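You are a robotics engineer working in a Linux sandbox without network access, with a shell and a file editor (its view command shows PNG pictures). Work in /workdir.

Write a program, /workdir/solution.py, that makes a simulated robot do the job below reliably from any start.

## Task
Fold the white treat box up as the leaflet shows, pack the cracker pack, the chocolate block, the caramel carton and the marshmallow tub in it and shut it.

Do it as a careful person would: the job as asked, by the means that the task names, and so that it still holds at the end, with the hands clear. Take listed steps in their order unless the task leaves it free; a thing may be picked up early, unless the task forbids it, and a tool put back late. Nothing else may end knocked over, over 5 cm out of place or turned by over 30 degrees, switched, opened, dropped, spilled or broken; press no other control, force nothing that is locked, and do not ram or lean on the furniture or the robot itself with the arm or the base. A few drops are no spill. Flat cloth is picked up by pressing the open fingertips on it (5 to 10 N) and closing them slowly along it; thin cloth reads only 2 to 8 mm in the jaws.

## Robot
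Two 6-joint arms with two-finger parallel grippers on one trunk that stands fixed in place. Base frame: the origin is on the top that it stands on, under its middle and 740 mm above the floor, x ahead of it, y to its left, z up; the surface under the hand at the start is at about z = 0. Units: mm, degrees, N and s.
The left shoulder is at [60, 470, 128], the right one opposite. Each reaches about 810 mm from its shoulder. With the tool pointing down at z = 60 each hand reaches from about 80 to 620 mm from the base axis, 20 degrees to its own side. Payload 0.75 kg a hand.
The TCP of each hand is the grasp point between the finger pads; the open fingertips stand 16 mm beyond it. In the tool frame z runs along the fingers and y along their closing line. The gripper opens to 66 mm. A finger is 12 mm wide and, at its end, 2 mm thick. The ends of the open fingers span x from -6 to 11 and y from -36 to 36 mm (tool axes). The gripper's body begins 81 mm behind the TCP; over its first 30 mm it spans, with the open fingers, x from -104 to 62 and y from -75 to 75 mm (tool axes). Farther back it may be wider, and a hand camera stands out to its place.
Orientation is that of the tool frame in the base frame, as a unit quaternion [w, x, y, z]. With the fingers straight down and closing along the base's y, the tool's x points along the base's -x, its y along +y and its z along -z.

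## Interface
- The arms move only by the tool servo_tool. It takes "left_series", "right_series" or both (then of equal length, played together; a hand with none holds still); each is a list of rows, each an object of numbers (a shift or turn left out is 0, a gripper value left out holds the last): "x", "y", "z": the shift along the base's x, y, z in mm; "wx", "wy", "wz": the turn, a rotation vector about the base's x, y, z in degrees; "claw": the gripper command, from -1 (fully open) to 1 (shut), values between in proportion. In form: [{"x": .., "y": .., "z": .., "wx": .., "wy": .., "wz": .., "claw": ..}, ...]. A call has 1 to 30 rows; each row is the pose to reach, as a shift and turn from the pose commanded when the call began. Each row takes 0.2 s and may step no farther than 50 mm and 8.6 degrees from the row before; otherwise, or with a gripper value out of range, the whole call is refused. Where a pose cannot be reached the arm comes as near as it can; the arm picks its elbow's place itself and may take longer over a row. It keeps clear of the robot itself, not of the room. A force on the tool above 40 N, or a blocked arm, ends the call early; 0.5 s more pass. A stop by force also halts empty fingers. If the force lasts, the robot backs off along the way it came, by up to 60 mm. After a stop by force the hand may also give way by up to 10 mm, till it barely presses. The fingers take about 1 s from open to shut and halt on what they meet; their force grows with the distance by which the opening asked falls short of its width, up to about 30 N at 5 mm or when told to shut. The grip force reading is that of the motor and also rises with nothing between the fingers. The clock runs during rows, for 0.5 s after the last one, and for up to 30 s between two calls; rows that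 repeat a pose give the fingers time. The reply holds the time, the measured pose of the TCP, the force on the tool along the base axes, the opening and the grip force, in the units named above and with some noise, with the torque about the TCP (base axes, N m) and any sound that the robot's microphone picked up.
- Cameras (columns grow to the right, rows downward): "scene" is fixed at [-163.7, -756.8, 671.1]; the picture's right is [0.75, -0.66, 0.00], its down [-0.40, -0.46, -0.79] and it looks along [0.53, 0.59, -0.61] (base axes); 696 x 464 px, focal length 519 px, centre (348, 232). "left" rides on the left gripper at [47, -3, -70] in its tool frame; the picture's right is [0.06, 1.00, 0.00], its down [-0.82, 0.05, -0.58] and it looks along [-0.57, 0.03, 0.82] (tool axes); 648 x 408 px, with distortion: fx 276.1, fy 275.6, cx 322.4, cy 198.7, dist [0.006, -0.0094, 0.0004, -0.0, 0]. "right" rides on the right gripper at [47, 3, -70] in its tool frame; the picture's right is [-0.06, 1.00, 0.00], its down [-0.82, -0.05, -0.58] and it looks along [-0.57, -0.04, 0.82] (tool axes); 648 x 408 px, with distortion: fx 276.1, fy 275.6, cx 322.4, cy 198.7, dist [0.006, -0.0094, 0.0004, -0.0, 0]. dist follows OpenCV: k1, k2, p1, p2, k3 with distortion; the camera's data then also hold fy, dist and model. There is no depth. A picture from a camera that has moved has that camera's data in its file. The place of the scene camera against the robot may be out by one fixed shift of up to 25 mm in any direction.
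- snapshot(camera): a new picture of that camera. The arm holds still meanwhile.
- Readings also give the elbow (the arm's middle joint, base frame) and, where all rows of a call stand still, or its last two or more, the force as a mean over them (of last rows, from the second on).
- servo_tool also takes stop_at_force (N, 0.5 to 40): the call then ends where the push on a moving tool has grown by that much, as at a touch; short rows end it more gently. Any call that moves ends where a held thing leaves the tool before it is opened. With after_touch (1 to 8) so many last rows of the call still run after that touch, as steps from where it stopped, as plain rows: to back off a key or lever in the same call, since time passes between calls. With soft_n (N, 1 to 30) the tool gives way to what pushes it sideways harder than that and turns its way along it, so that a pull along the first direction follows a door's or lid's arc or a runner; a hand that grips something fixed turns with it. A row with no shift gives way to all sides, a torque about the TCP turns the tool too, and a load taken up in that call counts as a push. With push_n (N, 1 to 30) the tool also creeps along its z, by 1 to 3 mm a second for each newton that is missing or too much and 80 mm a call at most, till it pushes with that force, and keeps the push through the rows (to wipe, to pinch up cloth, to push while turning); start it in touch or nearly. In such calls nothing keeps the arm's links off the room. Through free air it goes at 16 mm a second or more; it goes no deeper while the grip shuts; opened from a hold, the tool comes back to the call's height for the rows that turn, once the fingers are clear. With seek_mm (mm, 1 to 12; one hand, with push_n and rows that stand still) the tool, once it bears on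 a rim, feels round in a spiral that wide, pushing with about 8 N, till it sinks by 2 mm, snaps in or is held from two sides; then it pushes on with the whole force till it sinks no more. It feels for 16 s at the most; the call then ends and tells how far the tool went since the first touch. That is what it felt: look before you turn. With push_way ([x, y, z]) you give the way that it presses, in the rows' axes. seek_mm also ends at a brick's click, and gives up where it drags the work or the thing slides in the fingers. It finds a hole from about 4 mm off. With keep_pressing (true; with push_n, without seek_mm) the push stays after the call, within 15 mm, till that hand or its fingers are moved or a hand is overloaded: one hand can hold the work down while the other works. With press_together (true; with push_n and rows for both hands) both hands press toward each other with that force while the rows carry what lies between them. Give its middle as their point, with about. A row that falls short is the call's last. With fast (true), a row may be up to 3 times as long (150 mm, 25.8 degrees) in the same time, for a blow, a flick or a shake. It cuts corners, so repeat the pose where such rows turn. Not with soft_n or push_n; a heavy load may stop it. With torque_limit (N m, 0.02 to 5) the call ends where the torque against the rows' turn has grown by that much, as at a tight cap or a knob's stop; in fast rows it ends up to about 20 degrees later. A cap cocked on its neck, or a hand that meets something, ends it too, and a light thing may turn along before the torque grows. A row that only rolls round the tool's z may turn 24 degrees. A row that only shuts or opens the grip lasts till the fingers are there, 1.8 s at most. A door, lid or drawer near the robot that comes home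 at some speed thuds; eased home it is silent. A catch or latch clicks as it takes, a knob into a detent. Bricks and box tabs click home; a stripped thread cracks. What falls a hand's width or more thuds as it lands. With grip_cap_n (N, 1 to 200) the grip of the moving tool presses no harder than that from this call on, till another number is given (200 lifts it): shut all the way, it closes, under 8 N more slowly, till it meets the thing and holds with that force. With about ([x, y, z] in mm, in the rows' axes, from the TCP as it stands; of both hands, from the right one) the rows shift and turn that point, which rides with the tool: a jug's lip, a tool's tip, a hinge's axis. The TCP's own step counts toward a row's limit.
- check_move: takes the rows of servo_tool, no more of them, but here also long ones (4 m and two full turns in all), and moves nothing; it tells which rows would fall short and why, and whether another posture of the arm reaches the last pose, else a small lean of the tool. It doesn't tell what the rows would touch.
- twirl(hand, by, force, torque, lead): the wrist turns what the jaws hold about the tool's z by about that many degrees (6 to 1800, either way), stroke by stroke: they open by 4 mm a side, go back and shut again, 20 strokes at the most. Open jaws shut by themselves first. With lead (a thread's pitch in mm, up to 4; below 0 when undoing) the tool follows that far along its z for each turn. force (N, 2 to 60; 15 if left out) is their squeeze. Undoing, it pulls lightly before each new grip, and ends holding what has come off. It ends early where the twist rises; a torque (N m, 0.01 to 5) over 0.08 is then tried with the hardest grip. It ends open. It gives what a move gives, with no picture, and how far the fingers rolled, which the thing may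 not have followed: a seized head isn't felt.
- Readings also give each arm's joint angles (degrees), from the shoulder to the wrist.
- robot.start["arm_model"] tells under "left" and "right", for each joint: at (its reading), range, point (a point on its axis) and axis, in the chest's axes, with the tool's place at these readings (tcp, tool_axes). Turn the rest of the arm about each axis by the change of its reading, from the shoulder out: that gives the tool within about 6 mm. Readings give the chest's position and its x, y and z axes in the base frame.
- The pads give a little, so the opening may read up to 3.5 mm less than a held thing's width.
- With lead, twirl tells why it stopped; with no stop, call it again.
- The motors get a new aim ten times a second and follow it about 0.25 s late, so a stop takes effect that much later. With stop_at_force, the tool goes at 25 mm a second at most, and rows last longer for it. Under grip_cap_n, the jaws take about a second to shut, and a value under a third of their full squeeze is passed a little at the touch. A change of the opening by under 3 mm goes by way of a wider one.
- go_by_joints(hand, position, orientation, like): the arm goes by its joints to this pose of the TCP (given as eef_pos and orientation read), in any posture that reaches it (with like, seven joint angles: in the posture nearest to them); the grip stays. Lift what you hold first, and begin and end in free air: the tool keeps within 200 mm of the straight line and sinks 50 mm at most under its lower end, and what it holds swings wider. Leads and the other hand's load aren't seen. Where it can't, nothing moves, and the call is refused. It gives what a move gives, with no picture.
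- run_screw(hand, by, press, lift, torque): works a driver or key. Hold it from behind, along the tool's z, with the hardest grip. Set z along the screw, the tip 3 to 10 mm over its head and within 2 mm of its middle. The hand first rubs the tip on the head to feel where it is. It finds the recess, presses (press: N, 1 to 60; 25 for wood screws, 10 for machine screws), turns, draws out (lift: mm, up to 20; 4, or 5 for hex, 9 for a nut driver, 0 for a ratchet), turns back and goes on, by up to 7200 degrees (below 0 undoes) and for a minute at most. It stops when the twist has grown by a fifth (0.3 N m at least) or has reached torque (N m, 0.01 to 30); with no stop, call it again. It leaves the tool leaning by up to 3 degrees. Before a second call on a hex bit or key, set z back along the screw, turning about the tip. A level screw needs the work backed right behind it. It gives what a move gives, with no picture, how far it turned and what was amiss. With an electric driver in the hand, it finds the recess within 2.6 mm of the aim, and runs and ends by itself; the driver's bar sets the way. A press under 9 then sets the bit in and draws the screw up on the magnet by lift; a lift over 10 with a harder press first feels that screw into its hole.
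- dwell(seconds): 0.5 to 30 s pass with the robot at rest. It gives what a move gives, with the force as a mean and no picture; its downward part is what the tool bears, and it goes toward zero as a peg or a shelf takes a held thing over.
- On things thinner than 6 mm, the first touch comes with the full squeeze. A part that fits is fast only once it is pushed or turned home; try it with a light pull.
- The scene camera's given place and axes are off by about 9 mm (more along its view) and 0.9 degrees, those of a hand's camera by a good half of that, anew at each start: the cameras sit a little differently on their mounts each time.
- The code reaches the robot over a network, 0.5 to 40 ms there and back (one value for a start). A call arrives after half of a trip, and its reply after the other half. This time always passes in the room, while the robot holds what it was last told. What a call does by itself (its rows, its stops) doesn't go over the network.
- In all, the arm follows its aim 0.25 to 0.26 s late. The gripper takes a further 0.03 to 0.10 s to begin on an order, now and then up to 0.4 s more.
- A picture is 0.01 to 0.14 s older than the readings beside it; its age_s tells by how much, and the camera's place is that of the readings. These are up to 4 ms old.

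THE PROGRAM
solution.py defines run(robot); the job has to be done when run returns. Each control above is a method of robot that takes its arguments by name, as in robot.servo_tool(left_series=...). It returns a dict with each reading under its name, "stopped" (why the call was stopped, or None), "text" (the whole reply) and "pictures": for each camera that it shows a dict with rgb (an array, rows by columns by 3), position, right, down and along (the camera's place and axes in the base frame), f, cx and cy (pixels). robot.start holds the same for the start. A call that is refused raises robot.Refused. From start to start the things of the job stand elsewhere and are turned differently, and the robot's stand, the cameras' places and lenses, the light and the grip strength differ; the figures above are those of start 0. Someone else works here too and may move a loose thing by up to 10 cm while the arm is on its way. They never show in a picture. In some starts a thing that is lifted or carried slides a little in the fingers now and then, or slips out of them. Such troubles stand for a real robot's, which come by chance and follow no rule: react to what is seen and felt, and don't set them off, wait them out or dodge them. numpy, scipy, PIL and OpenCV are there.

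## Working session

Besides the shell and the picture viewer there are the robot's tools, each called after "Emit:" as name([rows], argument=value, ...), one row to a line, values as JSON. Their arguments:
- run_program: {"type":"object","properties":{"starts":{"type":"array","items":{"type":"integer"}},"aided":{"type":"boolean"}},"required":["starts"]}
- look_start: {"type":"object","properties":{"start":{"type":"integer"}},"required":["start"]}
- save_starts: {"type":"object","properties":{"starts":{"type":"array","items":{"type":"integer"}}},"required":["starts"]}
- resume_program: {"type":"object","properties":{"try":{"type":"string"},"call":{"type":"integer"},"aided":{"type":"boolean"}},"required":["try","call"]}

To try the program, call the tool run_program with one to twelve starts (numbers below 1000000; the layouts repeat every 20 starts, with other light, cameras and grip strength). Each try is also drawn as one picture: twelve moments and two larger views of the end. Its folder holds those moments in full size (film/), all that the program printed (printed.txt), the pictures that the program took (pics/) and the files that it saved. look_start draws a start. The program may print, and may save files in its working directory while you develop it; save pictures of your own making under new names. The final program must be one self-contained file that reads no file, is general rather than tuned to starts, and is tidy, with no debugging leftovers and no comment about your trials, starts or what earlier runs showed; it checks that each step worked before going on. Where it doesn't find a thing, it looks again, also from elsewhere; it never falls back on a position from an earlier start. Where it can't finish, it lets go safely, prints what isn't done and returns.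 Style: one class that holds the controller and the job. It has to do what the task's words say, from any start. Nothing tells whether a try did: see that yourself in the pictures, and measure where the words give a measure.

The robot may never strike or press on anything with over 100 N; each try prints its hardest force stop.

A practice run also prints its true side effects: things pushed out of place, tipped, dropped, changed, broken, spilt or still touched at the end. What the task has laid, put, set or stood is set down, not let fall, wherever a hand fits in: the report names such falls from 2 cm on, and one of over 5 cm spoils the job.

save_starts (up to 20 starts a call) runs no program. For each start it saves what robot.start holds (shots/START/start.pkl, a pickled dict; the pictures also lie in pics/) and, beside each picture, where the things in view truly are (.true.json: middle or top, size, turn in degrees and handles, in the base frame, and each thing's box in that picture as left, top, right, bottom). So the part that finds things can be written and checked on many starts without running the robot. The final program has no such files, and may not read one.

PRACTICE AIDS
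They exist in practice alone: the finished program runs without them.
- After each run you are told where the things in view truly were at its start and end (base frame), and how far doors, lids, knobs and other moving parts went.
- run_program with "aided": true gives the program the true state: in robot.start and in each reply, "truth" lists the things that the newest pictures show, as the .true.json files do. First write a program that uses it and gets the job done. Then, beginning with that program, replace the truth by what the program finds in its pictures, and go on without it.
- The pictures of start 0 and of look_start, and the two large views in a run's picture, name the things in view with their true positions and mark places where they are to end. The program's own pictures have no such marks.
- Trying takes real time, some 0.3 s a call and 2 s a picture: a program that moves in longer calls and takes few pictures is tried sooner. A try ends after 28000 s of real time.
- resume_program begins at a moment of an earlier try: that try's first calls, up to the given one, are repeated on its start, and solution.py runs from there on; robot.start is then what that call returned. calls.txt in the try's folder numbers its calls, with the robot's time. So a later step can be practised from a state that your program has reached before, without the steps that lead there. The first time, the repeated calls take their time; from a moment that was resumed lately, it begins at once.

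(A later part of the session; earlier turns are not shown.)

```bash
cd /workdir/src; cat f_fold.py
```

```text
    # ------------------------------------------------------------------ folding

    def hold(self, hand, x, y, tool, force, z=CARD):
        """Holds the card down with the open fingertips."""
        z += 6 * abs(tool[2, 0])
        self.travel(hand, *self.at(x, y, z + 25, tool)[:2])
        self.approach(hand, self.at(x, y, z + 12))
        self.move(hand, self.at(x, y, z), self.at(x, y, z, force=-force * UP), step=6)

    def slide(self, place, slack):
        """Slides the card toward a place if it lies farther off than slack; True if it had to."""
        start, change = self.box, wrap(place - self.box, vec(9999, 9999, 360))
        if norm(change * (1, 1, 3)) < slack:
            return False
        spots = {RIGHT: -165, LEFT: 15} if start[1] > -130 else {RIGHT: -35, LEFT: 170}
        if start[1] < -220:
            spots, change = {RIGHT: 150}, change * (1, .75, .3)
        leans, ways = {LEFT: -18, RIGHT: 15}, {}
        for hand, y in spots.items():
            tool = rot(x=leans[hand]) @ ACROSS[hand]
            self.hold(hand, 0, y, tool, 7)
            tip = self.goal[hand][0]
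            way = placed(start + change, (0, y, tip[2])) - tip
            ways[hand] = [(tip, None, None, 2.5 * way / max(norm(way), 10) - 7 * UP),
                          (tip + way, rot(z=start[2] + change[2]) @ tool)]
        try:
            self.move_both(ways, step=4, turn=2, settle=2)
        finally:
            gone, whole = np.sum([(norm(self.pose(hand)[0] - a[0]), norm(b[0] - a[0]))
                                  for hand, (a, b) in ways.items()], 0)
            self.box = start + change * min(1, gone / whole)
        self.let_go()
        return True

    def stroke(self, hand, tool, crease, out, length, start, end, force=PRESS):
        """Bends a narrow panel from angle start toward end. One fingertip holds the card down
        inside the crease; the other takes the panel by its edge as the hand rocks up and shuts."""
        crease, out = vec(*crease, CARD), vec(*out, 0)

        def at(tilt, span, inset, press=0., opening=OPEN, z=0., pull=0.):
            turn = rot(*(tilt * np.cross(out, UP)))
            return self.at(*(crease - inset * out + turn @ out * span / 2 + z * UP), turn @ tool,
                           opening, -press * UP - pull * out)

        edge, flat = self.chord(start, length, 0)[0], start < 6
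        if flat:
            inset, tilt = 71 - length, (-2.3, -2.6, -2, -3)[self.attempt % 4]
            self.approach(hand, *(at(-4, OPEN, inset - 10, z=z) for z in (65, 25, 10)))
            self.move(hand, *(at(tilt - 2, OPEN, inset + deeper, press, z=1.6)
                              for deeper, press in ((-10, 0), (-10, 3), (3, 3), (0, PRESS))), step=3.5)
            self.move(hand, at(tilt, OPEN, inset, PRESS), at(tilt, OPEN, inset, PRESS, 56), jaw=1.5,
                      settle=0, grip_cap_n=12)
        else:
            inset, tilt = min(length + 8, OPEN - 1 - edge), -1.5
            self.approach(hand, *(at(tilt, OPEN, inset - 6, z=z) for z in (60, 10)))
            self.move(hand, at(tilt, OPEN, inset, z=5), at(tilt, OPEN, inset),
                      at(tilt, OPEN, inset, PRESS), step=4)
            self.move(hand, at(tilt, inset + edge, inset, PRESS, inset + edge - 5, pull=PULL), jaw=3,
                      settle=2, grip_cap_n=10.5 if start < 45 else 14)
        span = self.opening(hand)
        foot = span + 1 - edge if start < 45 else inset
        middle = (self.pose(hand)[0] - placed(self.box, crease)) @ rot(z=self.box[2])
        inset = span / 2 - middle @ out if flat else inset
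        path, way_back = self.rocking(length, foot, tilt, start, end), [at(0, OPEN, inset, PRESS / 2)]
        for leg in np.array_split(path, len(path) // 6 + 1):
            self.move(hand, *(at(a, span, inset, np.interp(angle, (132, 148), (PRESS, force)),
                                 span - np.interp(angle - a, (70, 110), (8, 3)),
                                 pull=np.interp(angle - a, (50, 80), (PULL, 0)))
                              for angle, a, span in leg), settle=0, slippery=True)
            way_back += [at(a, span, inset, PRESS / 2, min(OPEN, span + 3)) for _, a, span in leg[::3]]
            if self.opening(hand) > leg[-1, 2] + 7 or flat and self.reading[hand + "_finger_force"] < 2:
                break
        self.move(hand, *way_back[::-1], slippery=True, grip_cap_n=200)
        self.move(hand, at(0, OPEN, inset, z=3), at(0, OPEN, inset - 8, z=15), at(0, OPEN, 20, z=65),
                  step=15)

    @staticmethod
    def chord(angle, radius, foot):
        """From the inner fingertip to a point on the outside of a panel, as (outward, up)."""
        return vec(foot + radius * cos(angle) + CARD / 2 * sin(angle),
                   radius * sin(angle) - CARD / 2 * (1 + cos(angle)))

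    def rocking(self, length, foot, tilt, start, end):
        """The hand's tilt and span for each angle of a panel whose edge rests on the outer pad."""
        seat, path = self.chord(start, length, foot) @ (-sin(tilt), cos(tilt)), []
        end = max(end if foot > length - 5 else min(end, 132), start + 6)
        for angle in np.arange(end, start + 2, -4)[::-1]:
            edge, flank = (self.chord(angle, r, foot) for r in (length, max(foot - 16, 29)))
            tilt = atan2(edge[1], edge[0]) - np.degrees(np.arcsin(min(seat / norm(edge), .8)))
            if path and angle > 90:
                tilt = max(tilt, path[-1][1] + 5)
            if path and tilt > MOST_TILT and angle < MOST_TILT + 42:
                break
            tilt = min(tilt, MOST_TILT, atan2(flank[1], flank[0]) if angle > 90 else 90)
            if angle - tilt < 90:
                span = edge @ (cos(tilt), sin(tilt))
            elif tilt == MOST_TILT:
                span = (foot * sin(angle) + CARD / 2 * (1 + cos(angle))) / sin(angle - tilt)
            else:
                span = norm(flank)
            path.append((angle, tilt, min(span, OPEN + 2)))

    def fold(self, name, tool, place, enough, end, force=PRESS):
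        """Overbends a side, a wing or the flap till it stays up by itself."""
        _, crease, out, outline = PANELS[name]
        self.locate(RIGHT, *crease, tool, name)
        if self.angles[name] > enough - max(0, self.attempt - 9) / 2:
            return True
        if not self.slide(place, 22):
            self.stroke(RIGHT, tool, crease, out, max(np.subtract(outline, crease) @ out),
                        self.angles[name], end, force)
        return False

    def turn_ear(self, hand, name):
        """Sweeps an ear round and pinches it against the inside of its side wall."""
        crease = vec(*PANELS[name][1], 0)
        sx, sy, _ = np.sign(crease)

        def at(angle, gap=0, z=15, opening=None):
            turn = rot(-sy * np.interp(angle, (0, 60, 110, 170), (10, 20, 20, 10)),
                       sx * np.interp(angle, (20, 100), (26, 0)))
            gap += np.interp(angle, (0, 45, 90, 135, 175), (3.5, 7, 8, 6, 2.5))
            radius = np.interp(angle, (0, 90, 150), (44, 36, 38))
            finger = crease + (sx, sy, 1) * (rot(z=angle) @ vec(gap, radius, z))
            span = max(4, np.interp(angle, (100, 140), (104, 93)) - sx * finger[0])
            return self.at(*(finger + turn[:, 0] * sx * span / 2), turn @ ACROSS[hand], opening or span)

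        self.travel(hand, *at(0, 35, 90)[:3], over=90)
        self.move(hand, at(0, 22), step=25)
        self.move(hand, *(at(angle) for angle in range(0, 171, 10)), at(172, opening=8), step=9,
                  settle=3, slippery=True)
        self.move(hand, at(150, opening=36), at(130), at(105), at(105, z=80), slippery=True)

    def fold_ear(self, name, place):
        sx, sy = np.sign(PANELS[name][1])
        hand = LEFT if sy > 0 else RIGHT
        self.locate(hand, sx * 50, sy * 120, ACROSS[hand], name)
        if self.angles[name] > 65:
            return True
        if not self.slide(place, 25):
            self.hold(OTHER[hand], -15 * sx, -8 - 32 * sy,
                      rot(x=22 * sy) @ rot(z=25 * sx * sy) @ ACROSS[OTHER[hand]], 14)
            self.turn_ear(hand, name)
            self.let_go()
        return False

    def crease_inner_wall(self):
        self.locate(LEFT, 0, 160, DOWN, "inner wall")
        angle = self.angles["inner wall"] + self.angles["wall top"]
        if angle < 13 and not self.slide(BODY_PLACE, 25):
            self.stroke(LEFT, DOWN, (0, 144.4), (0, 1), 52.9, angle, 58)
        return angle >= 13

    def under_front(self, finger, force=NO_FORCE):
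        """Waypoint with the outer fingertip of the open, leaning hand at a point."""
        return self.at(*(finger - ray(-38) * OPEN / 2), rot(x=-38) @ DOWN, OPEN, force)

    def over_front(self, angle, bend, radius=22, push=0., press=0.):
        """Waypoint with the inner fingertip on the inner wall, bent against the front wall."""
        finger = FRONT + WALL * ray(angle) + radius * ray(angle + bend)
        tilt = np.interp(bend, (20, 80, 140), (-33, -20, 0))
        span = max(6, np.interp(bend, (110, 145), (108, 98)) - finger[1]) / cos(tilt)
        return self.at(*(finger + ray(tilt) * span / 2), rot(x=tilt) @ DOWN, span,
                       push * ray(angle + bend + 90) - press * UP)

    def raise_front(self):
        """Runs a fingertip in under the inner wall and swings the front wall up."""
        def wall(angle, push=0):
            return self.under_front(FRONT + WALL * ray(angle) + 36 * ray(angle + 10),
                                    push * ray(angle + 100))

        self.approach(LEFT, *(self.under_front(vec(0, y, z)) for y, z in ((220, 10), (208, 10))))
        self.move(LEFT, *(self.under_front(vec(0, y, 6)) for y in (203, 190)),
                  *(wall(angle, 3) for angle in range(4, 85, 5)), step=9, settle=0)
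        self.move(LEFT, wall(60), wall(40), self.under_front(vec(0, 190, 95)), step=15)

    def roll_front(self, bends):
        """Rolls the inner wall over the ears."""
        for leg in np.array_split(bends, len(bends) // 3):
            self.move(LEFT, *(self.over_front(91, b, np.interp(b, (20, 110, 160), (21, 24, 42)),
                                              np.interp(b, (110, 140), (17, 0)),
                                              np.interp(b, (30, 70, 120, 140), (6, 0, 0, 6)))
                              for b in leg), settle=0, slippery=True)
            if self.pose(LEFT)[0][2] > max(40, self.goal[LEFT][0][2] + 4):
                raise InterruptedError("the inner wall does not pass over the ears")

    def pinch_front(self):
        """Pinches the foot of the inner wall home, rocking so that its tabs ride over the floor."""
        for _ in range(4):
            for y, z, opening, tilt, force in ((86, 6, 29, 0, (0, 0, -4)), (90, 8, 0, 0, (0, 3, 0)),
                                               (93, 8, 0, -9, (0, 6, 5))):
                self.move(LEFT, self.at(0, y, z, rot(x=tilt) @ DOWN, opening, force), step=4, jaw=5,
                          settle=4, slippery=True)
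                if self.opening(LEFT) < 11:
                    return

    def lock_front(self):
        self.locate(LEFT, 0, 110, ACROSS[LEFT], "front wall", "wall top", height=110)
        wall, bend = self.angles["front wall"], self.angles["inner wall"] + self.angles["wall top"]
        if wall > 80 and bend > 160:
            return True
        if self.slide(BODY_PLACE, 25):
            return False
        self.travel(LEFT, *self.under_front(vec(0, 225, 100))[:2])
        self.hold(RIGHT, 0, -35, rot(x=35) @ ACROSS[RIGHT], 20)
        if wall < 28:
            self.raise_front()
        if bend > 75:
            self.move(LEFT, *(self.under_front(FRONT + 35 * ray(angle), angle / 20 * ray(angle + 90))
                              for angle in range(22, 89, 6)), step=15)
        else:
            self.move(LEFT, self.over_front(45, -25, 70), self.over_front(45, -40, 35),
                      self.over_front(48, -5),
                      *(self.over_front(angle, 10, push=4) for angle in range(56, 93, 6)), settle=0)
            self.roll_front(np.r_[16:59:6])
            self.move(LEFT, *(self.over_front(angle, 10) for angle in (91, 70, 91)), step=7)
        self.roll_front(np.r_[(bend - 5 if bend > 75 else 16):156:6])
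        self.pinch_front()
        self.let_go()
        return False

    def press_tabs(self):
        """Presses on the front wall's top till its tabs have clicked into their slots."""
        self.locate(LEFT, 0, 110, ACROSS[LEFT], height=110)
        self.hold(LEFT, 0, 88, ACROSS[LEFT], 16 + 4 * self.attempt, WALL + CARD)
        self.let_go()
        return "click" in self.heard or self.attempt > 1

    # ------------------------------------------------------------------ the lid

    def behind_lid(self, wall, lid, radius, push=0., gap=0., tilt=35):
        """Waypoint with a fingertip on the outside of the lid, for angles of back wall and lid."""
        finger = BACK + WALL * ray(180 - wall) + rot(x=-wall - lid) @ vec(0, -radius, -3.5 - gap)
        span = np.interp(wall + lid, (20, 60, 90, 120), (4, 50, 50, 4))
        return self.at(*(finger - ray(tilt) * span / 2), rot(x=tilt) @ DOWN, span,
                       push * ray(90 - wall - lid))

    def swing_back_wall(self, angles, push):
        self.move(RIGHT, *(self.behind_lid(a, 0, np.interp(a, (50, 85), (170, 120)), push)
                           for a in angles))

    def reach_under_lid(self):
        self.travel(RIGHT, *self.at(0, -370, 15, rot(x=35) @ DOWN, 4)[:3], over=210)
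        self.move(RIGHT, self.at(0, -315, 15))

    def raise_back(self):
        """Lifts the lid by a wing, gets a finger under it and creases the back wall upright."""
        def at(angle, opening, height=24, pull=0):
            turn = rot(x=-angle)
            return self.at(*(BACK + turn @ vec(-86.5, -120, height)), rot(x=-.38 * angle) @ ACROSS[RIGHT],
                           opening, turn @ vec(0, -pull, pull))

        self.locate(LEFT, 0, 40, ACROSS[LEFT], "back wall")
        if self.angles["back wall"] > 25:
            return True
        if self.angles["back wall"] > 8 or not self.slide(LID_PLACE, 25):
            self.hold(LEFT, 0, 35, rot(x=-15) @ ACROSS[LEFT], 12)
            if self.angles["back wall"] <= 8:
                self.travel(RIGHT, *at(0, 40)[:3])
                self.move(RIGHT, at(0, 0), settle=3)
                self.move(RIGHT, *(at(angle, 0, pull=3) for angle in range(5, 56, 5)))
                self.move(RIGHT, *(at(angle, 0) for angle in range(50, 24, -5)))
                self.move(RIGHT, at(25, 40), at(25, 40, 80))
            self.reach_under_lid()
            self.swing_back_wall(range(10, 91, 5), 1.5)
            self.swing_back_wall(range(85, 14, -5), 0)
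            self.move(RIGHT, self.at(0, -380, 60))
            self.let_go()
        return False

    def astride(self, turn, bend, push=0., press=0., gap=0., span=None, tilt=None):
        """Waypoint with one fingertip on the lid and one on its flap."""
        hinge, down, outward = BACK + WALL * UP, ray(90 - turn), ray(270 - turn - bend)
        on_lid = hinge + 150 * ray(180 - turn) - (2.5 + gap) * down
        on_flap = (hinge + LID * ray(180 - turn) + 27 * ray(180 - turn - bend) + CARD / 2 * outward
                   - gap * down)
        span = span or norm(on_flap - on_lid)
        tilt = atan2(*(on_flap - on_lid)[:0:-1]) if tilt is None else tilt
        return self.at(*(on_lid + ray(tilt) * span / 2), rot(x=tilt) @ DOWN, span,
                       press * down - push * outward)

    def shut(self):
        """Swings the lid over, bends its flap in behind the front wall and presses it home."""
        self.locate(LEFT, 0, 110, ACROSS[LEFT], "back wall", "lid", height=120)
        if self.angles["back wall"] + self.angles["lid"] > 177:
            return True
        self.travel(LEFT, *self.at(0, 125, 50, rot(x=-45) @ ACROSS[LEFT])[:2])
        self.move(LEFT, self.at(0, 105, 42), step=10)
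        self.reach_under_lid()
        self.swing_back_wall(range(10, 91, 5), 1.5)
        self.move(RIGHT, *(self.behind_lid(89, lid, np.interp(lid, (5, 45), (120, 90)), 2.5, 0,
                                           np.interp(lid, (30, 60), (35, 45))) for lid in range(5, 66, 5)))
        self.move(LEFT, self.at(0, 135, 55), self.at(0, 200, 130))
        self.fit_box([self.look(LEFT)], ("lid", "flap"))
        self.travel(LEFT, *self.at(0, 160, 150, rot(x=-10) @ DOWN)[:2])
        self.approach(LEFT, self.astride(155, 55, gap=20, span=OPEN, tilt=-5))
        self.move(LEFT, self.astride(155, 55, press=1, span=OPEN, tilt=0), self.astride(157, 60, press=2),
                  step=6)
        self.move(RIGHT, self.behind_lid(90, 63, 80, gap=20, tilt=45),
                  self.at(0, -125, 100, rot(x=30) @ ACROSS[RIGHT], OPEN), self.at(0, -120, 35),
                  self.at(0, -104, 35))
        for bend, push in (75, 3.7), (90, 6.3), (105, 9):
            self.move_both({LEFT: [self.astride(160, bend, push, 2)],
                            RIGHT: [self.at(0, -104, 35, force=(0, push * sin(bend - 20), 0))]},
                           step=2, turn=3, jaw=3, slippery=True)
        self.move(LEFT, *(self.astride(turn, 105, 8, 2) for turn in (163, 166, 169)), step=5, slippery=True)
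        self.move_both({LEFT: [self.astride(turn, 90, press=press, span=60, tilt=tilt)
                               for turn, press, tilt in ((170, 3, -10), (175, 4, 5), (181, 8, 8))],
                        RIGHT: [self.at(0, -108, 35, force=NO_FORCE)]},
                       step=4, turn=4, settle=3, slippery=True)
        self.move_both({LEFT: [self.astride(180, 90, gap=100, span=60, tilt=0)],
                        RIGHT: [self.at(0, -220, 60)]})
        return False

    # ------------------------------------------------------------------ the job

    def find_blank(self):
        for hand in HANDS:
            self.stand_by(hand)
            self.approach(hand, (self.goal[hand][0] - 15 * UP,))
        self.box = self.spot_blank(self.survey(RIGHT))
        return self.calibrate(9, 8)

    def centre_blank(self):
        self.locate(RIGHT, 0, 40, ACROSS[RIGHT])
        return not self.slide(BODY_PLACE, 15) and self.calibrate(7, 3)

    def steps(self):
        """Each step looks at how things stand: it returns True if it is done, or else works on."""
        yield "finding the flat card", 3, self.find_blank
        yield "finding the treats", 3, self.find_treats
        for name in TREATS:
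            yield f"setting the {name} aside", 8, self.set_aside, name
        yield "sliding the card to the middle", 8, self.centre_blank
        for flank in FLANK:
            yield (f"raising the {flank} side", 25, self.fold, flank + " side", ACROSS[RIGHT],
                   BODY_PLACE + ASIDE[flank], 83, 156, 27)
        for flank in FLANK:
            yield (f"turning the {flank} front ear in", 8, self.fold_ear, flank + " front ear",
                   BODY_PLACE + ASIDE[flank])
        yield "creasing the inner wall", 10, self.crease_inner_wall
        yield "rolling the front wall over the ears", 10, self.lock_front
        yield "pressing the tabs home", 5, self.press_tabs
        for flank in FLANK:
            yield (f"turning the {flank} back ear in", 8, self.fold_ear, flank + " back ear",
                   LID_PLACE + 3 * ASIDE["far"])
        for flank in FLANK:
            yield (f"creasing the {flank} wing", 25, self.fold, flank + " wing", ACROSS[RIGHT],
                   LID_PLACE + ASIDE[flank], 88, 176)
        yield "creasing the flap", 25, self.fold, "flap", DOWN, LID_PLACE + ASIDE["near"], 58, 110
        yield "raising the back wall", 6, self.raise_back
        for name in TREATS:
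            yield f"packing the {name}", 8, self.pack, name
        yield "shutting the lid", 5, self.shut

    def run(self):
        steps = list(self.steps())
        for done, (_, attempts, step, *arguments) in enumerate(steps):
            if not self.persist(attempts, step, *arguments):
                print("Not done:", ", ".join(title for title, *_ in steps[done:]))
                break
        for hand in HANDS:
            with suppress(InterruptedError, self.robot.Refused):
                self.let_go()
                self.stand_by(hand)

    def persist(self, attempts, step, *arguments):
        for self.attempt in range(attempts):
            try:
                if step(*arguments):
                    return True
            except (InterruptedError, self.robot.Refused) as trouble:
                self.recover(trouble)
        return False

    def recover(self, trouble):
        print("Starting the step anew:", trouble)
        for _ in range(3):
            with suppress(InterruptedError, self.robot.Refused):
                return self.let_go()
```

```bash
cd /workdir/src; cat d_treats.py dbg.py x2.py load.py v1.py show.py st.py ed.py
```

```text
    # ------------------------------------------------------------------ finding the treats

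    def plan(self, view, centre, radius, z, cell):
        """A square of the plane at height z as a view shows it: points, colours, free part."""
        span = np.arange(-radius, radius, cell)
        grid = np.stack(np.meshgrid(centre[0] + span, centre[1] + span, z), -1)[:, :, 0]
        pixels = self.project(view, grid)
        return (grid, self.pick(view.colour, pixels) / self.white[view.hand],
                self.pick(view.free, pixels))

    @staticmethod
    def label(name, yaw, cell):
        """The print on a treat's top, turned by yaw."""
        treat, ink = TREATS[name], np.zeros((361, 361), np.float32)
        for half, y, height in treat.lines:
            corners = np.rint(180 + 4 * np.array([(-half, y - height / 2), (half, y + height / 2)]))
            cv2.rectangle(ink, *corners.astype(int), 1, -1)
        if name != TUB:
            frame = 2 * np.array(treat.size[:2]) - 12
            cv2.rectangle(ink, 180 - frame, 180 + frame, 1, 5)
        half = int((24 if name == TUB else norm(vec(*treat.size[:2])) / 2 - 3) / cell)
        turn = cv2.getRotationMatrix2D((180, 180), -yaw, 1 / (4 * cell))
        turn[:, 2] += half - 180
        return cv2.warpAffine(cv2.GaussianBlur(ink, (0, 0), 6), turn, (2 * half + 1,) * 2)

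    def match_treat(self, view, name, centre, radius, cell=2.):
        """Best match of a treat's print and colour near a place: its score and pose."""
        treat = TREATS[name]
        grid, colour, free = self.plan(view, centre, radius + 45, treat.size[2], cell)

        def blur(image, width):
            return cv2.GaussianBlur(image, (0, 0), width / cell)

        red = colour[..., 0] + .1
        paper = cv2.morphologyEx(red, cv2.MORPH_OPEN if treat.ink > 0 else cv2.MORPH_CLOSE,
                                 cv2.getStructuringElement(cv2.MORPH_ELLIPSE, (int(11 / cell) | 1,) * 2))
        ink = blur(abs(np.log(red / paper)) * free * ((paper > .8) | (treat.ink > 0)), 1.2)
        off = np.log((blur(colour, 7) + .25) / (vec(*treat.colour) + .25))
        likeness = blur(free / (1 + off.var(2) / .004 + off.mean(2) ** 2 / .09), 7)
        window = self.label(name, 0, cell).shape
        weight = (.55 + .45 * likeness) / np.sqrt(
            abs(cv2.blur(ink ** 2, window) - cv2.blur(ink, window) ** 2) + .025 ** 2)
        best = 0, None
        for yaw in np.arange(0, 360, 4 * cell):
            label = self.label(name, yaw, cell)
            match = cv2.matchTemplate(ink, label, cv2.TM_CCOEFF) / (label.size * label.std())
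            score = np.pad(match, len(label) // 2) * weight
            if score.max() > best[0]:
                best = score.max(), vec(*grid.reshape(-1, 3)[score.argmax(), :2], yaw)
        return best

    def spot_treat(self, name, views):
        """Poses at which a treat seems to lie in these views, the likeliest first."""
        matches = sorted((self.match_treat(view, name, view.place, 330) for view in views),
                         key=lambda match: -match[0])
        poses = []
        for score, pose in matches:
            if score > .35 and all(norm((pose - other)[:2]) > 40 for other in poses):
                poses.append(pose)
        return poses[:3]

    def bare_spots(self, views):
        """Places on the table as (x, y, distance to the nearest thing that stands out from it)."""
        total = count = 1e-5
        for view in views:
            grid, colour, free = self.plan(view, (300, 150), 400, 0, 4)
            weight = (free * (view.place[2] / norm(grid - view.place)) ** 8)[..., None]
            total, count = total + weight * colour, count + weight
        table = cv2.GaussianBlur(100 * np.log(total / count + .1) + 231, (0, 0), 2).astype(np.uint8)
        odd = cv2.absdiff(table, cv2.medianBlur(table, 41)).max(2)
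        edges = cv2.morphologyEx(table, cv2.MORPH_GRADIENT, np.ones((5, 5))).max(2)
        bare = (odd < 24) & (edges < 26) & (table.max(2) > 120)
        gap = 4 * cv2.distanceTransform(bare.astype(np.uint8), cv2.DIST_L2, 5)
        return np.dstack([grid[..., :2], gap])[::3, ::3].reshape(-1, 3)

    # ------------------------------------------------------------------ moving the treats

    def merit(self, hand, tip, tool):
        """How well a hand can work in a pose near the table; below zero if it cannot."""
        if not all(self.reachable(hand, tip + z * UP, tool, 8) for z in (0, 115)):
            return -1
        stretch = max(0, 65 - self.inverse(hand, tip + 60 * UP, tool)[2])
        return 200 + min(self.room(tip, tool), 50) - 2 * stretch - 300 * (1 + tool[2, 2])

    @staticmethod
    def grip_pose(name, pose, lean):
        """Fingertip point and tool axes for holding a treat by its long sides."""
        tool = rot(z=pose[2]) @ rot(y=lean) @ DOWN
        return placed(pose, (4 - 8 * sin(lean), 0, TREATS[name].size[2] / 4 + 1)), tool

    def choose_grip(self, name, pose):
        """Hand, turn and lean with which a treat is taken best: the left hand if it can."""
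        for hand in HANDS:
            merit, turn, lean = max(
                (self.merit(hand, *self.grip_pose(name, pose + turn * UP, lean)), turn, lean)
                for turn in (np.arange(0, 360, 15) - pose[2] if name == TUB else (0, 180))
                for lean in (0, -10, 10, -20, 20))
            if merit > 0:
                return hand, turn, lean
        return None

    def inspect(self, name, pose):
        """Hovers over a treat till two looks agree on its pose; None if it is not there."""
        sure = False
        for aside, height in ((0, 110), (0, 85), (45, 110), (-25, 100), (25, 85), (0, 85)):
            grip = self.choose_grip(name, pose)
            if grip is None:
                return None
            hand, turn, lean = grip
            tip, tool = self.grip_pose(name, pose + turn * UP, lean)
            tip = tip + height * UP
            if self.reachable(hand, tip + aside * tool[:, 0], tool, 5):
                tip = tip + aside * tool[:, 0]
            self.stand_by(OTHER[hand])
            self.travel(hand, tip, tool, over=85)
            view = self.look(hand)
            score, seen = self.match_treat(view, name, pose, 130)
            agrees = score > .3 and norm((seen - pose)[:2]) < 8
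            if agrees and (sure or score > .5) and height < 110:
                return self.match_treat(view, name, seen, 6, 1.)[1]
            if score > .45:
                pose, sure = seen, True
        return None

    def guesses(self, name):
        """Where a treat was seen last, then where new surveys of the table suggest."""
        if name in self.treats:
            yield self.treats[name]
        for hand in HANDS:
            yield from self.spot_treat(name, self.survey(hand))

    def find_treat(self, name):
        for guess in self.guesses(name):
            pose = self.inspect(name, guess)
            if pose is not None:
                self.treats[name] = pose
                return pose
        raise InterruptedError(f"the {name} is not to be seen")

    def carry(self, name, grip, target, height):
        """Takes up the treat that the hand hovers over, and sets it down at a pose."""
        hand, turn, lean = grip
        width = TREATS[name].size[1]
        tip, tool = self.grip_pose(name, self.treats[name] + turn * UP, lean)
        self.approach(hand, (tip + 38 * UP, tool, OPEN))
        self.move(hand, (tip, tool), step=10)
        if norm(self.pose(hand)[0] - tip) > 8:
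            raise InterruptedError(f"the fingers do not get down round the {name}")
        self.move(hand, (tip, tool, 0), settle=3, grip_cap_n=20)
        self.held = hand, name
        for waypoint in (tip + height * UP, tool), None:
            if not self.holding():
                raise InterruptedError(f"the {name} is not in the hand")
            if waypoint:
                self.move(hand, waypoint, step=20)
        tip, tool = self.grip_pose(name, target, lean)
        self.travel(hand, tip + height * UP, tool, 0, over=0)
        self.approach(hand, (tip + (height - 12) * UP, tool))
        self.move(hand, (tip + 10 * UP, tool), step=15)
        self.let_go()

    def holding(self):
        return bool(self.held) and abs(self.opening(self.held[0]) + 3 - TREATS[self.held[1]].size[1]) < 9

    def let_go(self):
        """Sets down what is held, eases the fingers open and lifts both hands clear."""
        if self.held:
            hand, name = self.held
            tip, tool = self.goal[hand][:2]
            self.treats[name] = vec(tip[0], tip[1], atan2(-tool[0, 1], tool[1, 1]))
            low = vec(tip[0], tip[1], self.grip_pose(name, tip, 0)[0][2] - 1)
            with suppress(InterruptedError):
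                if self.holding():
                    self.move(hand, (low, tool, 0), step=5, settle=2)
            self.held = None
        for hand in HANDS:
            tip, tool = self.goal[hand][:2]
            if tip[2] < 100:
                self.move(hand, (tip, tool, min(self.opening(hand) + 11, OPEN), NO_FORCE), jaw=OPEN,
                          settle=4, slippery=True, grip_cap_n=200)
                self.move(hand, (vec(tip[0], tip[1], 100), tool), step=15, slippery=True)

    @staticmethod
    def off_work_space(points):
        """How far points lie from the ground over which the box's middle moves."""
        return norm(points[..., :2] - np.clip(points[..., :2], (200, -500), (350, 75)))

    def spare_pose(self, name, grip):
        """The nearest bare spot outside the work space or, for the right hand, in easy reach of
        the left one."""
        hand, turn, lean = grip
        pose, spots = self.treats[name], self.spots
        gap = np.min([spots[:, 2]] + [norm((spots - other)[:, :2]) - 42
                                      for key, other in self.treats.items() if key != name], 0)
        reach = norm((spots - SHOULDER[LEFT])[:, :2])
        fit = (gap > 35) & (reach > 170) & (reach < 560) & (spots[:, 0] > 10)
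        if hand == LEFT:
            fit &= (self.off_work_space(spots) > 170) & (abs(spots[:, 1] - 270) < 110)
        cost = norm((spots - pose)[:, :2]) + 30 * np.maximum(0, 55 - gap)
        for x, y, _ in spots[fit][cost[fit].argsort()]:
            merit, change = max(
                (self.merit(hand, *self.grip_pose(name, (x, y, pose[2] + turn + change), lean))
                 - abs(change) / 15, change) for change in range(-180, 180, 30))
            if merit > 170:
                return vec(x, y, pose[2] + turn + change)
        raise InterruptedError(f"there is no room to set the {name} aside")

    def find_treats(self):
        views = self.survey(LEFT)
        self.spots = self.bare_spots(views)
        for name in TREATS:
            for pose in self.spot_treat(name, views)[:1]:
                self.treats[name] = pose
        for name in TREATS:
            self.find_treat(name)
        return True

    def set_aside(self, name):
        pose = self.find_treat(name)
        grip = self.choose_grip(name, pose)
        if self.off_work_space(pose) > 150 and pose[1] > 0:
            return True
        self.carry(name, grip, self.spare_pose(name, grip), 46)
        return False

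    def pack(self, name):
        self.locate(LEFT, 0, 40, ACROSS[LEFT])
        pose = self.find_treat(name)
        x, y, _ = (pose - self.box) @ rot(z=self.box[2])
        if abs(x) < 52 and -55 < y < 48:
            return True
        grip = self.choose_grip(name, pose)
        if grip[0] == RIGHT:
            target = self.spare_pose(name, grip)
        else:
            target = max((placed(self.box, (*TREATS[name].place, self.box[2] + turn)) for turn in (0, 180)),
                         key=lambda pose: self.merit(LEFT, *self.grip_pose(name, pose, grip[2])))
        self.carry(name, grip, target, 66)
        return False

# ======================================================================= dev harness
import pickle,time,traceback
np.set_printoptions(precision=1,suppress=True,linewidth=200)
TN={'far side':'left side','near side':'right side','far front ear':'left front ear','near front ear':'right front ear','front wall':'front wall','wall top':'wall top','inner wall':'inner wall','far back ear':'left back ear','near back ear':'right back ear','back wall':'back wall','lid':'lid','far wing':'left lid wing','near wing':'right lid wing','flap':'lid flap'}
SN=dict(zip(TN,'LS RS LFE RFE FW WT IW LBE RBE BW LID LW RW FL'.split()))
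def truebox(truth):
    th={t['name']:t for t in truth}; b0=th.get('white treat box')
    if not b0: return None
    a=[(0,0)]; b=[b0['centre'][:2]]
    for k,v in {'left side':(91.5,0),'right side':(-91.5,0),'front wall':(0,96.5),'back wall':(0,-96.6)}.items():
        if 'white treat box '+k in th: a.append(v); b.append(th['white treat box '+k]['pivot'][:2])
    a=np.array(a,float);b=np.array(b); U=a-a.mean(0);V=b-b.mean(0); y=b0['yaw']+180
    yaw=atan2((U[:,0]*V[:,1]-U[:,1]*V[:,0]).sum()+3000*sin(y),(U*V).sum()+3000*cos(y))
    return np.r_[b.mean(0)-rot(z=yaw)[:2,:2]@a.mean(0),yaw]
class Spy:
    def __init__(s,robot):
        s.r=robot; s.start=robot.start; s.Refused=robot.Refused; s.n=0; s.log=[]; s.job=None; s.th={}; s.box=None; s.told={}; s.out=open('out.txt','w'); s.verbose=0
        s.keep('start',robot.start)
    def say(s,*a): print(s.n,*a,file=s.out,flush=True)
    def ang(s,n): return s.th.get('white treat box '+TN[n],{'now':0})['now']
    def tell(s):
        new={SN[n]:s.ang(n) for n in TN if abs(s.ang(n)-s.told.get(SN[n],0))>2}; s.told.update(new)
        return ' '.join('%s=%.0f'%kv for kv in new.items())
    def keep(s,tag,r):
        d={k:v for k,v in r.items() if k!='text'}; d['tag']=tag; d['n']=s.n
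        d['pictures']={c:{k:v for k,v in p.items() if k!='rgb'} for c,p in r.get('pictures',{}).items()}
        for t in r.get('truth',[]): s.th[t['name']]=t
        b=truebox(r.get('truth',[]))
        if b is not None: s.box=b
        d['tbox']=s.box; d['tang']={n:s.ang(n) for n in TN}; s.log.append(d); return r
    def before(s):
        j=s.job; s.log[-1]['state']=pickle.dumps(({k:v for k,v in vars(j).items() if k not in('robot','reading','rim','card_map','sightings')and(k!='spots' or s.n<260)},s.n,s.th,s.box)); s.n+=1
    def servo_tool(s,**k):
        s.before(); r=s.keep('move',s.r.servo_tool(**k))
        if r['stopped'] or r.get('heard'): s.say('!',(r['stopped'] or '')[:88].replace('the force on the tool passed its limit','').replace('(the readi','').split('; the comm')[0].replace('stopped in ','').replace('the held thing ',''),r.get('heard') or '',s.tell())
        return r
    def snapshot(s,**k): s.before(); return s.keep('snap',s.r.snapshot(**k))
    def dwell(s,**k): s.before(); return s.keep('dwell',s.r.dwell(**k))
class Dev(TreatBoxJob):
    def __init__(s,robot,state=None):
        spy=Spy(robot); spy.job=s
        if state:
            d,spy.n,spy.th,spy.box=pickle.loads(bytes.fromhex(state)); spy.log[0]['n']=spy.n; vars(s).update(d); s.robot=spy; s.reading=robot.start; s.rim,s.card_map=s.sample_card(); s.sightings=[]
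        else: super().__init__(spy)
    def say(s,*a): s.robot.say(*a)
    def move_both(s,ways,**k):
        try: super().move_both(ways,**k)
        finally:
            if s.robot.verbose:
                b=s.robot.box if s.robot.box is not None else s.box; R=rot(z=b[2]); r=s.reading
                s.say(' '.join(''.join(' %s %s off %s F%.0f w%.1f g%.0f'%(h[0].upper(),(s.pose(h)[0]-placed(s.box,NO_FORCE))@R,(s.pose(h)[0]-s.goal[h][0])@R,norm(np.array(r[h+'_force'])),r[h+'_grip_width'],r[h+'_finger_force']) for h in ways).split()),'|',s.robot.tell())
    def calibrate_on(s,views,doubt):
        b=s.box; n=len(s.sightings); r=super().calibrate_on(views,doubt)
        s.shift=wrap(s.box-s.robot.box) if s.robot.box is not None else None
        s.say('cal',r,[sum(x.hand==h for x in s.sightings[n:]) for h in HANDS],'box',s.box,'shift',s.shift,'res %.2f'%np.median(s.adjust(s.sightings))); return r
    def fit_box(s,views,panels):
        r=s.robot; r.log[-1]['fit']=(len(views),panels,s.box.copy(),dict(s.angles))
        if globals().get('CHEAT'):
            s.box=r.box+s.shift; s.box[2]=wrap(s.box[2]); s.angles.update({n:r.ang(n) for n in TN})
        else: super().fit_box(views,panels)
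        if r.box is not None:
            e=s.box-r.box-s.shift; e[2]=wrap(e[2]); bad=[SN[n]+'~%.0f/%.0f'%(s.angles[n],r.ang(n)) for n in panels if abs(s.angles[n]-r.ang(n))>4]
            s.note+=' |'+r.tell()+(' ERR%s'%e if norm(e)>5 else '')+' '.join(['']+bad)
        else: s.note+=' |'+' '.join(SN[n]+'~%.0f'%s.angles[n] for n in panels)
    def slide(s,*a):
        r=super().slide(*a); s.note+=' slide'*r; return r
    def carry(s,name,grip,target,height): s.note+=' carry %s%s>%s'%(grip[0][0],s.treats[name][:2].round(),target[:2].round()); super().carry(name,grip,target,height)
    def survey(s,h): s.note+=' survey'; return super().survey(h)
    def recover(s,t):
        s.note+=' !%d %s'%(s.robot.n,'force' if 'the force on' in str(t) else str(t)[:50])
        for _ in range(3):
            with suppress(InterruptedError): return s.let_go()
    def play(s,upto=None):
        for k,(title,n,step,*a) in enumerate(s.steps()):
            if k<getattr(s,'k',0): continue
            s.k=k; s.note=''; n0=s.robot.n
            try: ok=s.persist(n,step,*a)
            finally: print(n0,'#',' '.join(title.split()[:1]+title.split()[2:4]),s.note,file=s.robot.out,flush=True)
            if not ok: s.say('FAILED'); return
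            if upto and upto in title: return
        for h in HANDS: s.stand_by(h)
        s.say('DONE t=%.0f'%s.reading['t'])
def run(robot):
    j=Dev(robot,globals().get('STATE'))
    try: experiment(j)
    except Exception: j.say(traceback.format_exc()[-700:])
    finally: j.robot.before(); pickle.dump(j.robot.log,open('log.pkl','wb'))
CHEAT=1
def experiment(j): j.play()
import pickle,sys,time,glob,json,os
exec(''.join(open(f).read() for f in sorted(glob.glob('/workdir/src/[a-h]_*.py'))))
np.set_printoptions(precision=1,suppress=True,linewidth=200)
def job(l):
    J=TreatBoxJob.__new__(TreatBoxJob); vars(J).update(pickle.loads(l['state'])[0]); J.rim,J.card_map=RIM; return J
RIM=TreatBoxJob.sample_card()
def load(d,only=None,final=True):
    """job at the end of a try, and its views (each with .n, .tbox, .tang, .log)"""
    L=pickle.load(open(d+'/log.pkl','rb')); J=job(L[-1]); V=[]
    files=sorted(glob.glob(d+'/pics/*.png'),key=lambda f:int(os.path.basename(f).split('_')[0])); snaps=[l for l in L if l['tag']=='snap']; files=files[len(files)-len(snaps):]; k=0
    for l in L:
        if 'left_eef_pos' in l: J.reading=l
        if l['tag']=='snap':
            (h,p),=l['pictures'].items(); f=files[k]; k+=1
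            if h=='scene' or only and not only(l['n']): continue
            p=dict(p,rgb=cv2.imread(f)[...,::-1]); v=J.view(h,p); v.n=l['n']; v.tbox=l['tbox']; v.tang=l['tang']; v.log=l; v.file=f; V.append(v)
    return J,V,L
def mont(ims,cols,sc=1,out='/workdir/tmp/a.png'):
    ims=[np.ascontiguousarray(i) for i in ims]
    while len(ims)%cols: ims.append(ims[0]*0)
    cv2.imwrite(out,cv2.resize(np.vstack([np.hstack(ims[k:k+cols]) for k in range(0,len(ims),cols)]).clip(0,255).astype('u1')[...,::-1],None,fx=sc,fy=sc,interpolation=cv2.INTER_AREA))
from load import *
J,V,L=load('/workdir/runs/058_start203')
F=[(i,v) for i,v in enumerate(V) if 'fit' in v.log]
print([(v.n,v.log['fit'][1]) for i,v in F])
ims=[]
for i,v in F:
    if v.n in map(int,sys.argv[1:]): ims+=[u.lens['rgb'] for u in V[i-2:i+1]]
mont(ims,3,.62)
# show.py TRY from to [hands] [angles...]
from load import *
exec(open('dbg.py').read().split('def truebox')[0])
d=glob.glob(f'/workdir/runs/{sys.argv[1]}*')[0]; L=pickle.load(open(d+'/log.pkl','rb')); H=[h for h in HANDS if h[0] in sys.argv[4]]; old=None
for l in L:
    if int(sys.argv[2])<=l['n']<=int(sys.argv[3]) and l['tag']!='snap':
        J=job(l); J.reading=l; b=l['tbox']+J.shift if l['tbox'] is not None else J.box; b[2]=wrap(b[2]); R=rot(z=b[2]); o=str(l['n'])
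        for h in H:
            p,T=J.pose(h); o+=' %s%s off%s t%.1f F%s w%.1f g%.0f'%(h[0].upper(),((p-placed(b,NO_FORCE))@R).round(1),((p-J.goal[h][0])@R).round().astype(int),np.degrees(np.arcsin(T[2,1])),np.round(l[h+'_force']).astype(int),l[h+'_grip_width'],l[h+'_finger_force'])
        if old is None or norm(b-old)>1.5: o+=' box%s'%b.round().astype(int); old=b
        print(' '.join(o.split()).replace('[ ','['),*['%s=%.0f'%(SN[n],a) for n,a in l['tang'].items() if SN[n] in sys.argv[5:]],'STOP'*bool(l.get('stopped')),l.get('heard') or '')
import sys,pickle,glob
L=pickle.load(open(glob.glob(f'/workdir/runs/{sys.argv[1]}*/log.pkl')[0],'rb'))
l=[l for l in L if l['n']==int(sys.argv[2])][-1]
open('/workdir/src/state.py','w').write('STATE=%r\n'%l['state'].hex())
def sub(f,a,b,cnt=1):
    s=open(f).read(); assert a in s,(f,a); open(f,'w').write(s.replace(a,b,cnt))
def between(f,a,b,new):
    s=open(f).read(); i=s.index(a); j=s.index(b,i) if b else len(s); open(f,'w').write(s[:i]+new+s[j:])
```

```bash
cd /workdir/src; cat dry.py dryfix.py replay.py; ls ../runs | tail -30; du -sh ../runs; df -h /workdir; nproc
```

```text
# kinematic dry run: dry.py layout [try call]
import sys,pickle,json,glob,numpy as np,os
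sys.path.insert(0,'/workdir'); sys.path.insert(0,'/workdir/dev'); os.makedirs('/workdir/tmp/'+sys.argv[1],exist_ok=True); os.chdir('/workdir/tmp/'+sys.argv[1])
import solution as S, base0 as K, geo
from scipy.spatial import cKDTree
class R:
    Refused=KeyError
    def __init__(s,st):
        s.start=pickle.load(open(f'/workdir/shots/{st}/start.pkl','rb')); s.start['truth']=sum([json.load(open(f))['things'] for f in glob.glob(f'/workdir/shots/{st}/pics/*.true.json')],[]); s.n=0; pics=s.start['pictures']; s.st=st
        if len(sys.argv)>2: s.start=[l for l in pickle.load(open(glob.glob(f'/workdir/runs/{sys.argv[2]}*/log.pkl')[0],'rb')) if l['n']<=int(sys.argv[3]) and 'left_eef_pos' in l][-1]; s.n=int(sys.argv[3])
        s.p={h:(np.array(s.start[h+'_eef_pos']),K.q2R(s.start[h+'_orientation'])) for h in K.SH}; s.q={h:np.delete(s.start[h+'_joint angles'],2) for h in K.SH}; s.cur=dict(s.start); s.cur['pictures']=pics
        s.p={h:K.fk(h,q+K.SAG*K.grav(h,q)) for h,q in s.q.items()}
    def servo_tool(s,**k):
        s.n+=1; p0=dict(s.p); N=max(len(k.get(h+'_series',[])) for h in K.SH); m=dict(gap=99,z=99,leaf=99,pole=99,dq=0,q4=99)
        for i in range(N):
            for h in K.SH:
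                if h+'_series' not in k: continue
                r=k[h+'_series'][i]; n=(p0[h][0]+[r[c] for c in 'xyz'],K.rv([r['w'+c] for c in 'xyz'])@p0[h][1])
                assert np.linalg.norm(n[0]-s.p[h][0])<50 and np.linalg.norm(K.vr(n[1]@s.p[h][1].T))<8.6,(s.n,i)
                s.p[h]=n; q=K.ik(h,*n,s.q[h]); m['dq']=max(m['dq'],abs(q-s.q[h]).max()); m['q4']=min(m['q4'],abs(q[4])); s.q[h]=q; n=K.fk(h,q-K.SAG*K.grav(h,q))
                s.cur[h+'_eef_pos']=n[0]; s.cur[h+'_orientation']=K.Rot.from_matrix(n[1]).as_quat()[[3,0,1,2]]; s.cur[h+'_grip_width']=min(66,(1-r['claw'])*33+9)
            B={h:(geo.BODY+[0,0,16])@s.p[h][1].T+s.p[h][0] for h in K.SH}; a=np.vstack(list(B.values()))
            m['gap']=min(m['gap'],cKDTree(B['left']).query(B['right'],distance_upper_bound=99)[0].min()); m['z']=min(m['z'],a[:,2].min()); m['leaf']=min(m['leaf'],s.leaf(np.vstack([a]+[(geo.fingers(66)+[0,0,16])@s.p[h][1].T+s.p[h][0] for h in K.SH]))); m['pole']=min(m['pole'],np.hypot(a[:,0]+.3*a[:,2],a[:,1]).min()-30)
        bad={k:round(v) for k,v in m.items() if (v>dict(xmax=425,dq=22)[k] if k in('xmax','dq') else v<15)}
        for k,v in bad.items(): key=(S.CUR.title.replace(' the',''),k); BAD[key]=(max if k=='dq' else min)(BAD.get(key,v),v)
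        return dict(s.cur)
    def leaf(s,a):
        t=[t for t in s.start['truth'] if t['name']=='box leaflet']
        if not t: return 99
        p=(a-[*t[0]['centre'][:2],0])@S.rot(z=t[0]['yaw']+90); return np.max([(-96.5+.73*p[:,2]-p[:,0])*.8,abs(p[:,1])-210,p[:,2]-265],0).min()
    def snapshot(s,camera): s.n+=1; return dict(s.cur)
    def dwell(s,seconds): s.n+=1; return dict(s.cur)
exec(open('/workdir/dev/base1.py').read().split('TIP=')[0],vars(K))
S.Dev.spot_blank=lambda s,v:s.robot.box
S.Dev.calibrate_on=lambda s,v,d:True
if os.path.exists('/workdir/src/dryfix.py'): exec(open('/workdir/src/dryfix.py').read())
for st in (range(int(sys.argv[1][3]),20,2) if sys.argv[1][:3]=='all' else [int(sys.argv[1])]):
    BAD={}; S.FULL=st in(1,3) or len(sys.argv[1])<3; S.run(R(st)); print(st,*['%s:%s=%d;'%(*k,v) for k,v in BAD.items()]); o=open('out.txt').read()
    if 'Error' in o or '!' in o or 'DONE' not in o: print(st,*[l[:230] for l in o.split('\n') if '!' in l],o[-400:] if 'Error' in o else '',sep='\n')
print('dry done')
D=S.Dev
def _cal(s,v,d): s.shift=0; s.box=np.array(s.box); s.box[2]=S.wrap(s.box[2]); return True
D.calibrate_on=_cal
D.view=lambda s,h,p:None
D.fit_box=lambda s,v,p:None
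def _true(s,n):
    T=s.__dict__.setdefault('T',{})
    if n not in T: t=s.robot.th[n]; T[n]=S.vec(*t['centre'][:2],t['yaw'])
    return T[n]
D.spot_treat=lambda s,n,v:[_true(s,n)]
D.match_treat=lambda s,v,n,*a:(.9,_true(s,n))
def _spots(s,v):
    g=np.array([(x,y,0) for x in range(-100,700,12) for y in range(-250,550,12)],float)
    g[:,2]=np.min([S.norm(g[:,:2])-80,S.norm(g[:,:2]-[60,470])-110,S.norm(g[:,:2]-np.clip(g[:,:2],[130,200],[470,900])),S.norm(g[:,:2]-np.clip(g[:,:2],[440,-900],[900,100])),390-g[:,1]],0); return g
D.bare_spots=_spots
def wrapm(name,after):
    f=getattr(D,name)
    def g(s,*a): r=f(s,*a); after(s,*a); return r
    setattr(D,name,g)
wrapm('carry',lambda s,n,g,t,h:s.T.update({n:t}))
def _st(s,h,tool,c,o,L,st,*a):
    n=([k for k,p in S.PANELS.items() if p[1]==tuple(c)]+['inner wall'])[0]; s.angles[n]=20 if st<6 else 50 if st<40 else 75 if st<70 else 93
wrapm('stroke',_st)
wrapm('turn_ear',lambda s,h,n:s.angles.update({n:90}))
wrapm('pinch_front',lambda s:s.angles.update({'front wall':90,'wall top':90,'inner wall':90}))
wrapm('swing_back_wall',lambda s,*a:s.angles.update({'back wall':40}))
wrapm('move_both',lambda *a:0) if 0 else 0
_as=D.astride
def _astride(s,*a,**k): s.angles.update({'back wall':90,'lid':90}); return _as(s,*a,**k)
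D.astride=_astride
S.Spy.before=lambda s:setattr(s,'n',s.n+1)
D.holding=lambda s:True
_steps=D.steps
def _st2(s):
    S.CUR=s
    for t in _steps(s):
        s.title=t[0]
        if S.FULL or t[0].split()[0] in('finding','setting','sliding','packing'):
            if 'packing' in t[0] and not S.FULL: s.box=S.LID_PLACE+(20,0,0)
            yield t
D.steps=_st2
# feeds a logged try to the current solution (open loop), to catch Python errors
import sys,pickle,glob,os,cv2
sys.path.insert(0,'/workdir'); d=glob.glob(f'/workdir/runs/{sys.argv[1]}*')[0]; os.chdir('/workdir/tmp'); import solution as S
L=pickle.load(open(d+'/log.pkl','rb')); F=sorted(glob.glob(d+'/pics/*.png'),key=lambda f:int(os.path.basename(f).split('_')[0])); sn=[l for l in L if l['tag']=='snap']
for l,f in zip(sn,F[len(F)-len(sn):]): l['file']=f
class R:
    Refused=KeyboardInterrupt; start=L[0]; i=0
    def nxt(s,tag):
        s.i+=1; l=L[s.i]; assert l['tag']==tag,('diverged',s.i)
        for p in l['pictures'].values(): p['rgb']=cv2.imread(l['file'])[...,::-1]
        return l
    def servo_tool(s,**k): return s.nxt('move')
    def snapshot(s,**k): return s.nxt('snap')
    def dwell(s,**k): return s.nxt('dwell')
S.run(R()); print(open('out.txt').read())
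048_start101
048_start102
048_start103
048_start104
048_start105
048_start106
048_start107
048_start108
048_start109
048_start113
048_start114
049_start201
049_start203
049_start204
049_start208
050_start204
051_start201
051_start203
051_start204
052_start203
053_start210
053_start211
053_start230
053_start250
054_start203
054_start211
055_start203
056_start203
057_start203
058_start203
1.8G	../runs
Filesystem      Size  Used Avail Use% Mounted on
/dev/vda        252G  3.4G   78G   5% /
2
```

```bash
cd /workdir/src; python3 v1.py 593 648 758 940; cat ../runs/058_start203/out.txt | cut -c1-260
```

```text
[(572, ('front wall', 'wall top')), (593, ('front wall', 'wall top')), (599, ()), (611, ('far back ear',)), (630, ('far back ear',)), (648, ('far back ear',)), (654, ('near back ear',)), (672, ('near back ear',)), (678, ('far wing',)), (696, ('far wing',)), (710, ('far wing',)), (725, ('far wing',)), (743, ('far wing',)), (758, ('far wing',)), (774, ('far wing',)), (790, ('far wing',)), (796, ('near wing',)), (814, ('near wing',)), (826, ('near wing',)), (838, ('near wing',)), (852, ('near wing',)), (868, ('near wing',)), (884, ('near wing',)), (890, ('flap',)), (902, ('flap',)), (914, ('flap',)), (926, ('flap',)), (940, ('flap',)), (955, ('flap',)), (962, ('back wall',)), (986, ('back wall',)), (1010, ('back wall',)), (1016, ()), (1037, ()), (1047, ()), (1068, ()), (1078, ()), (1103, ()), (1113, ()), (1129, ()), (1145, ()), (1161, ()), (1177, ()), (1199, ()), (1209, ('back wall', 'lid')), (1217, ('lid', 'flap')), (1234, ('back wall', 'lid'))]
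584 !  click, click LS=89 RS=89 FW=90 WT=80 IW=98
566 # rolling front wall  |LS=84 RS=86 LFE=88 RFE=89 FW=51 WT=56 IW=42 LBE=-14 RBE=-11 |
593 # pressing tabs home  |
604 # turning far back  |WT=88 IW=92 slide | |LBE=92
648 # turning near back  | |RBE=94
672 # creasing far wing  | slide | |LW=14 |LW=40 slide | |LW=75 | |LW=100
860 ! row 5 (right hand): left the tool  RW=130
790 # creasing near wing  | slide | | | |RW=25 |RW=70 |RW=94
932 ! row 5 (right hand): left the tool  FL=23
884 # creasing flap  | | | | | |FL=58
955 # raising back wall  | |RW=89 |BW=27
1010 # packing marshmallow tub  | carry l[ 55. 265.]>[344.  44.] |
1041 # packing cracker pack  | carry l[515. 170.]>[270.  45.] |
1072 # packing caramel carton  | carry l[526. 279.]>[266. 118.] |
1107 # packing chocolate block  | carry l[597. 339.]>[340. 118.] !1120 the fingers do not get down round the chocolate bl | carry l[597. 338.]>[340. 118.] !1136 the fingers do not get down round the chocolate bl | carry l[598. 338.]>[340. 118.] !1152 the finge
1203 # shutting lid  | |BW=91 LID=62 |BW=88 LID=94 FL=86
1235 DONE t=2258
```

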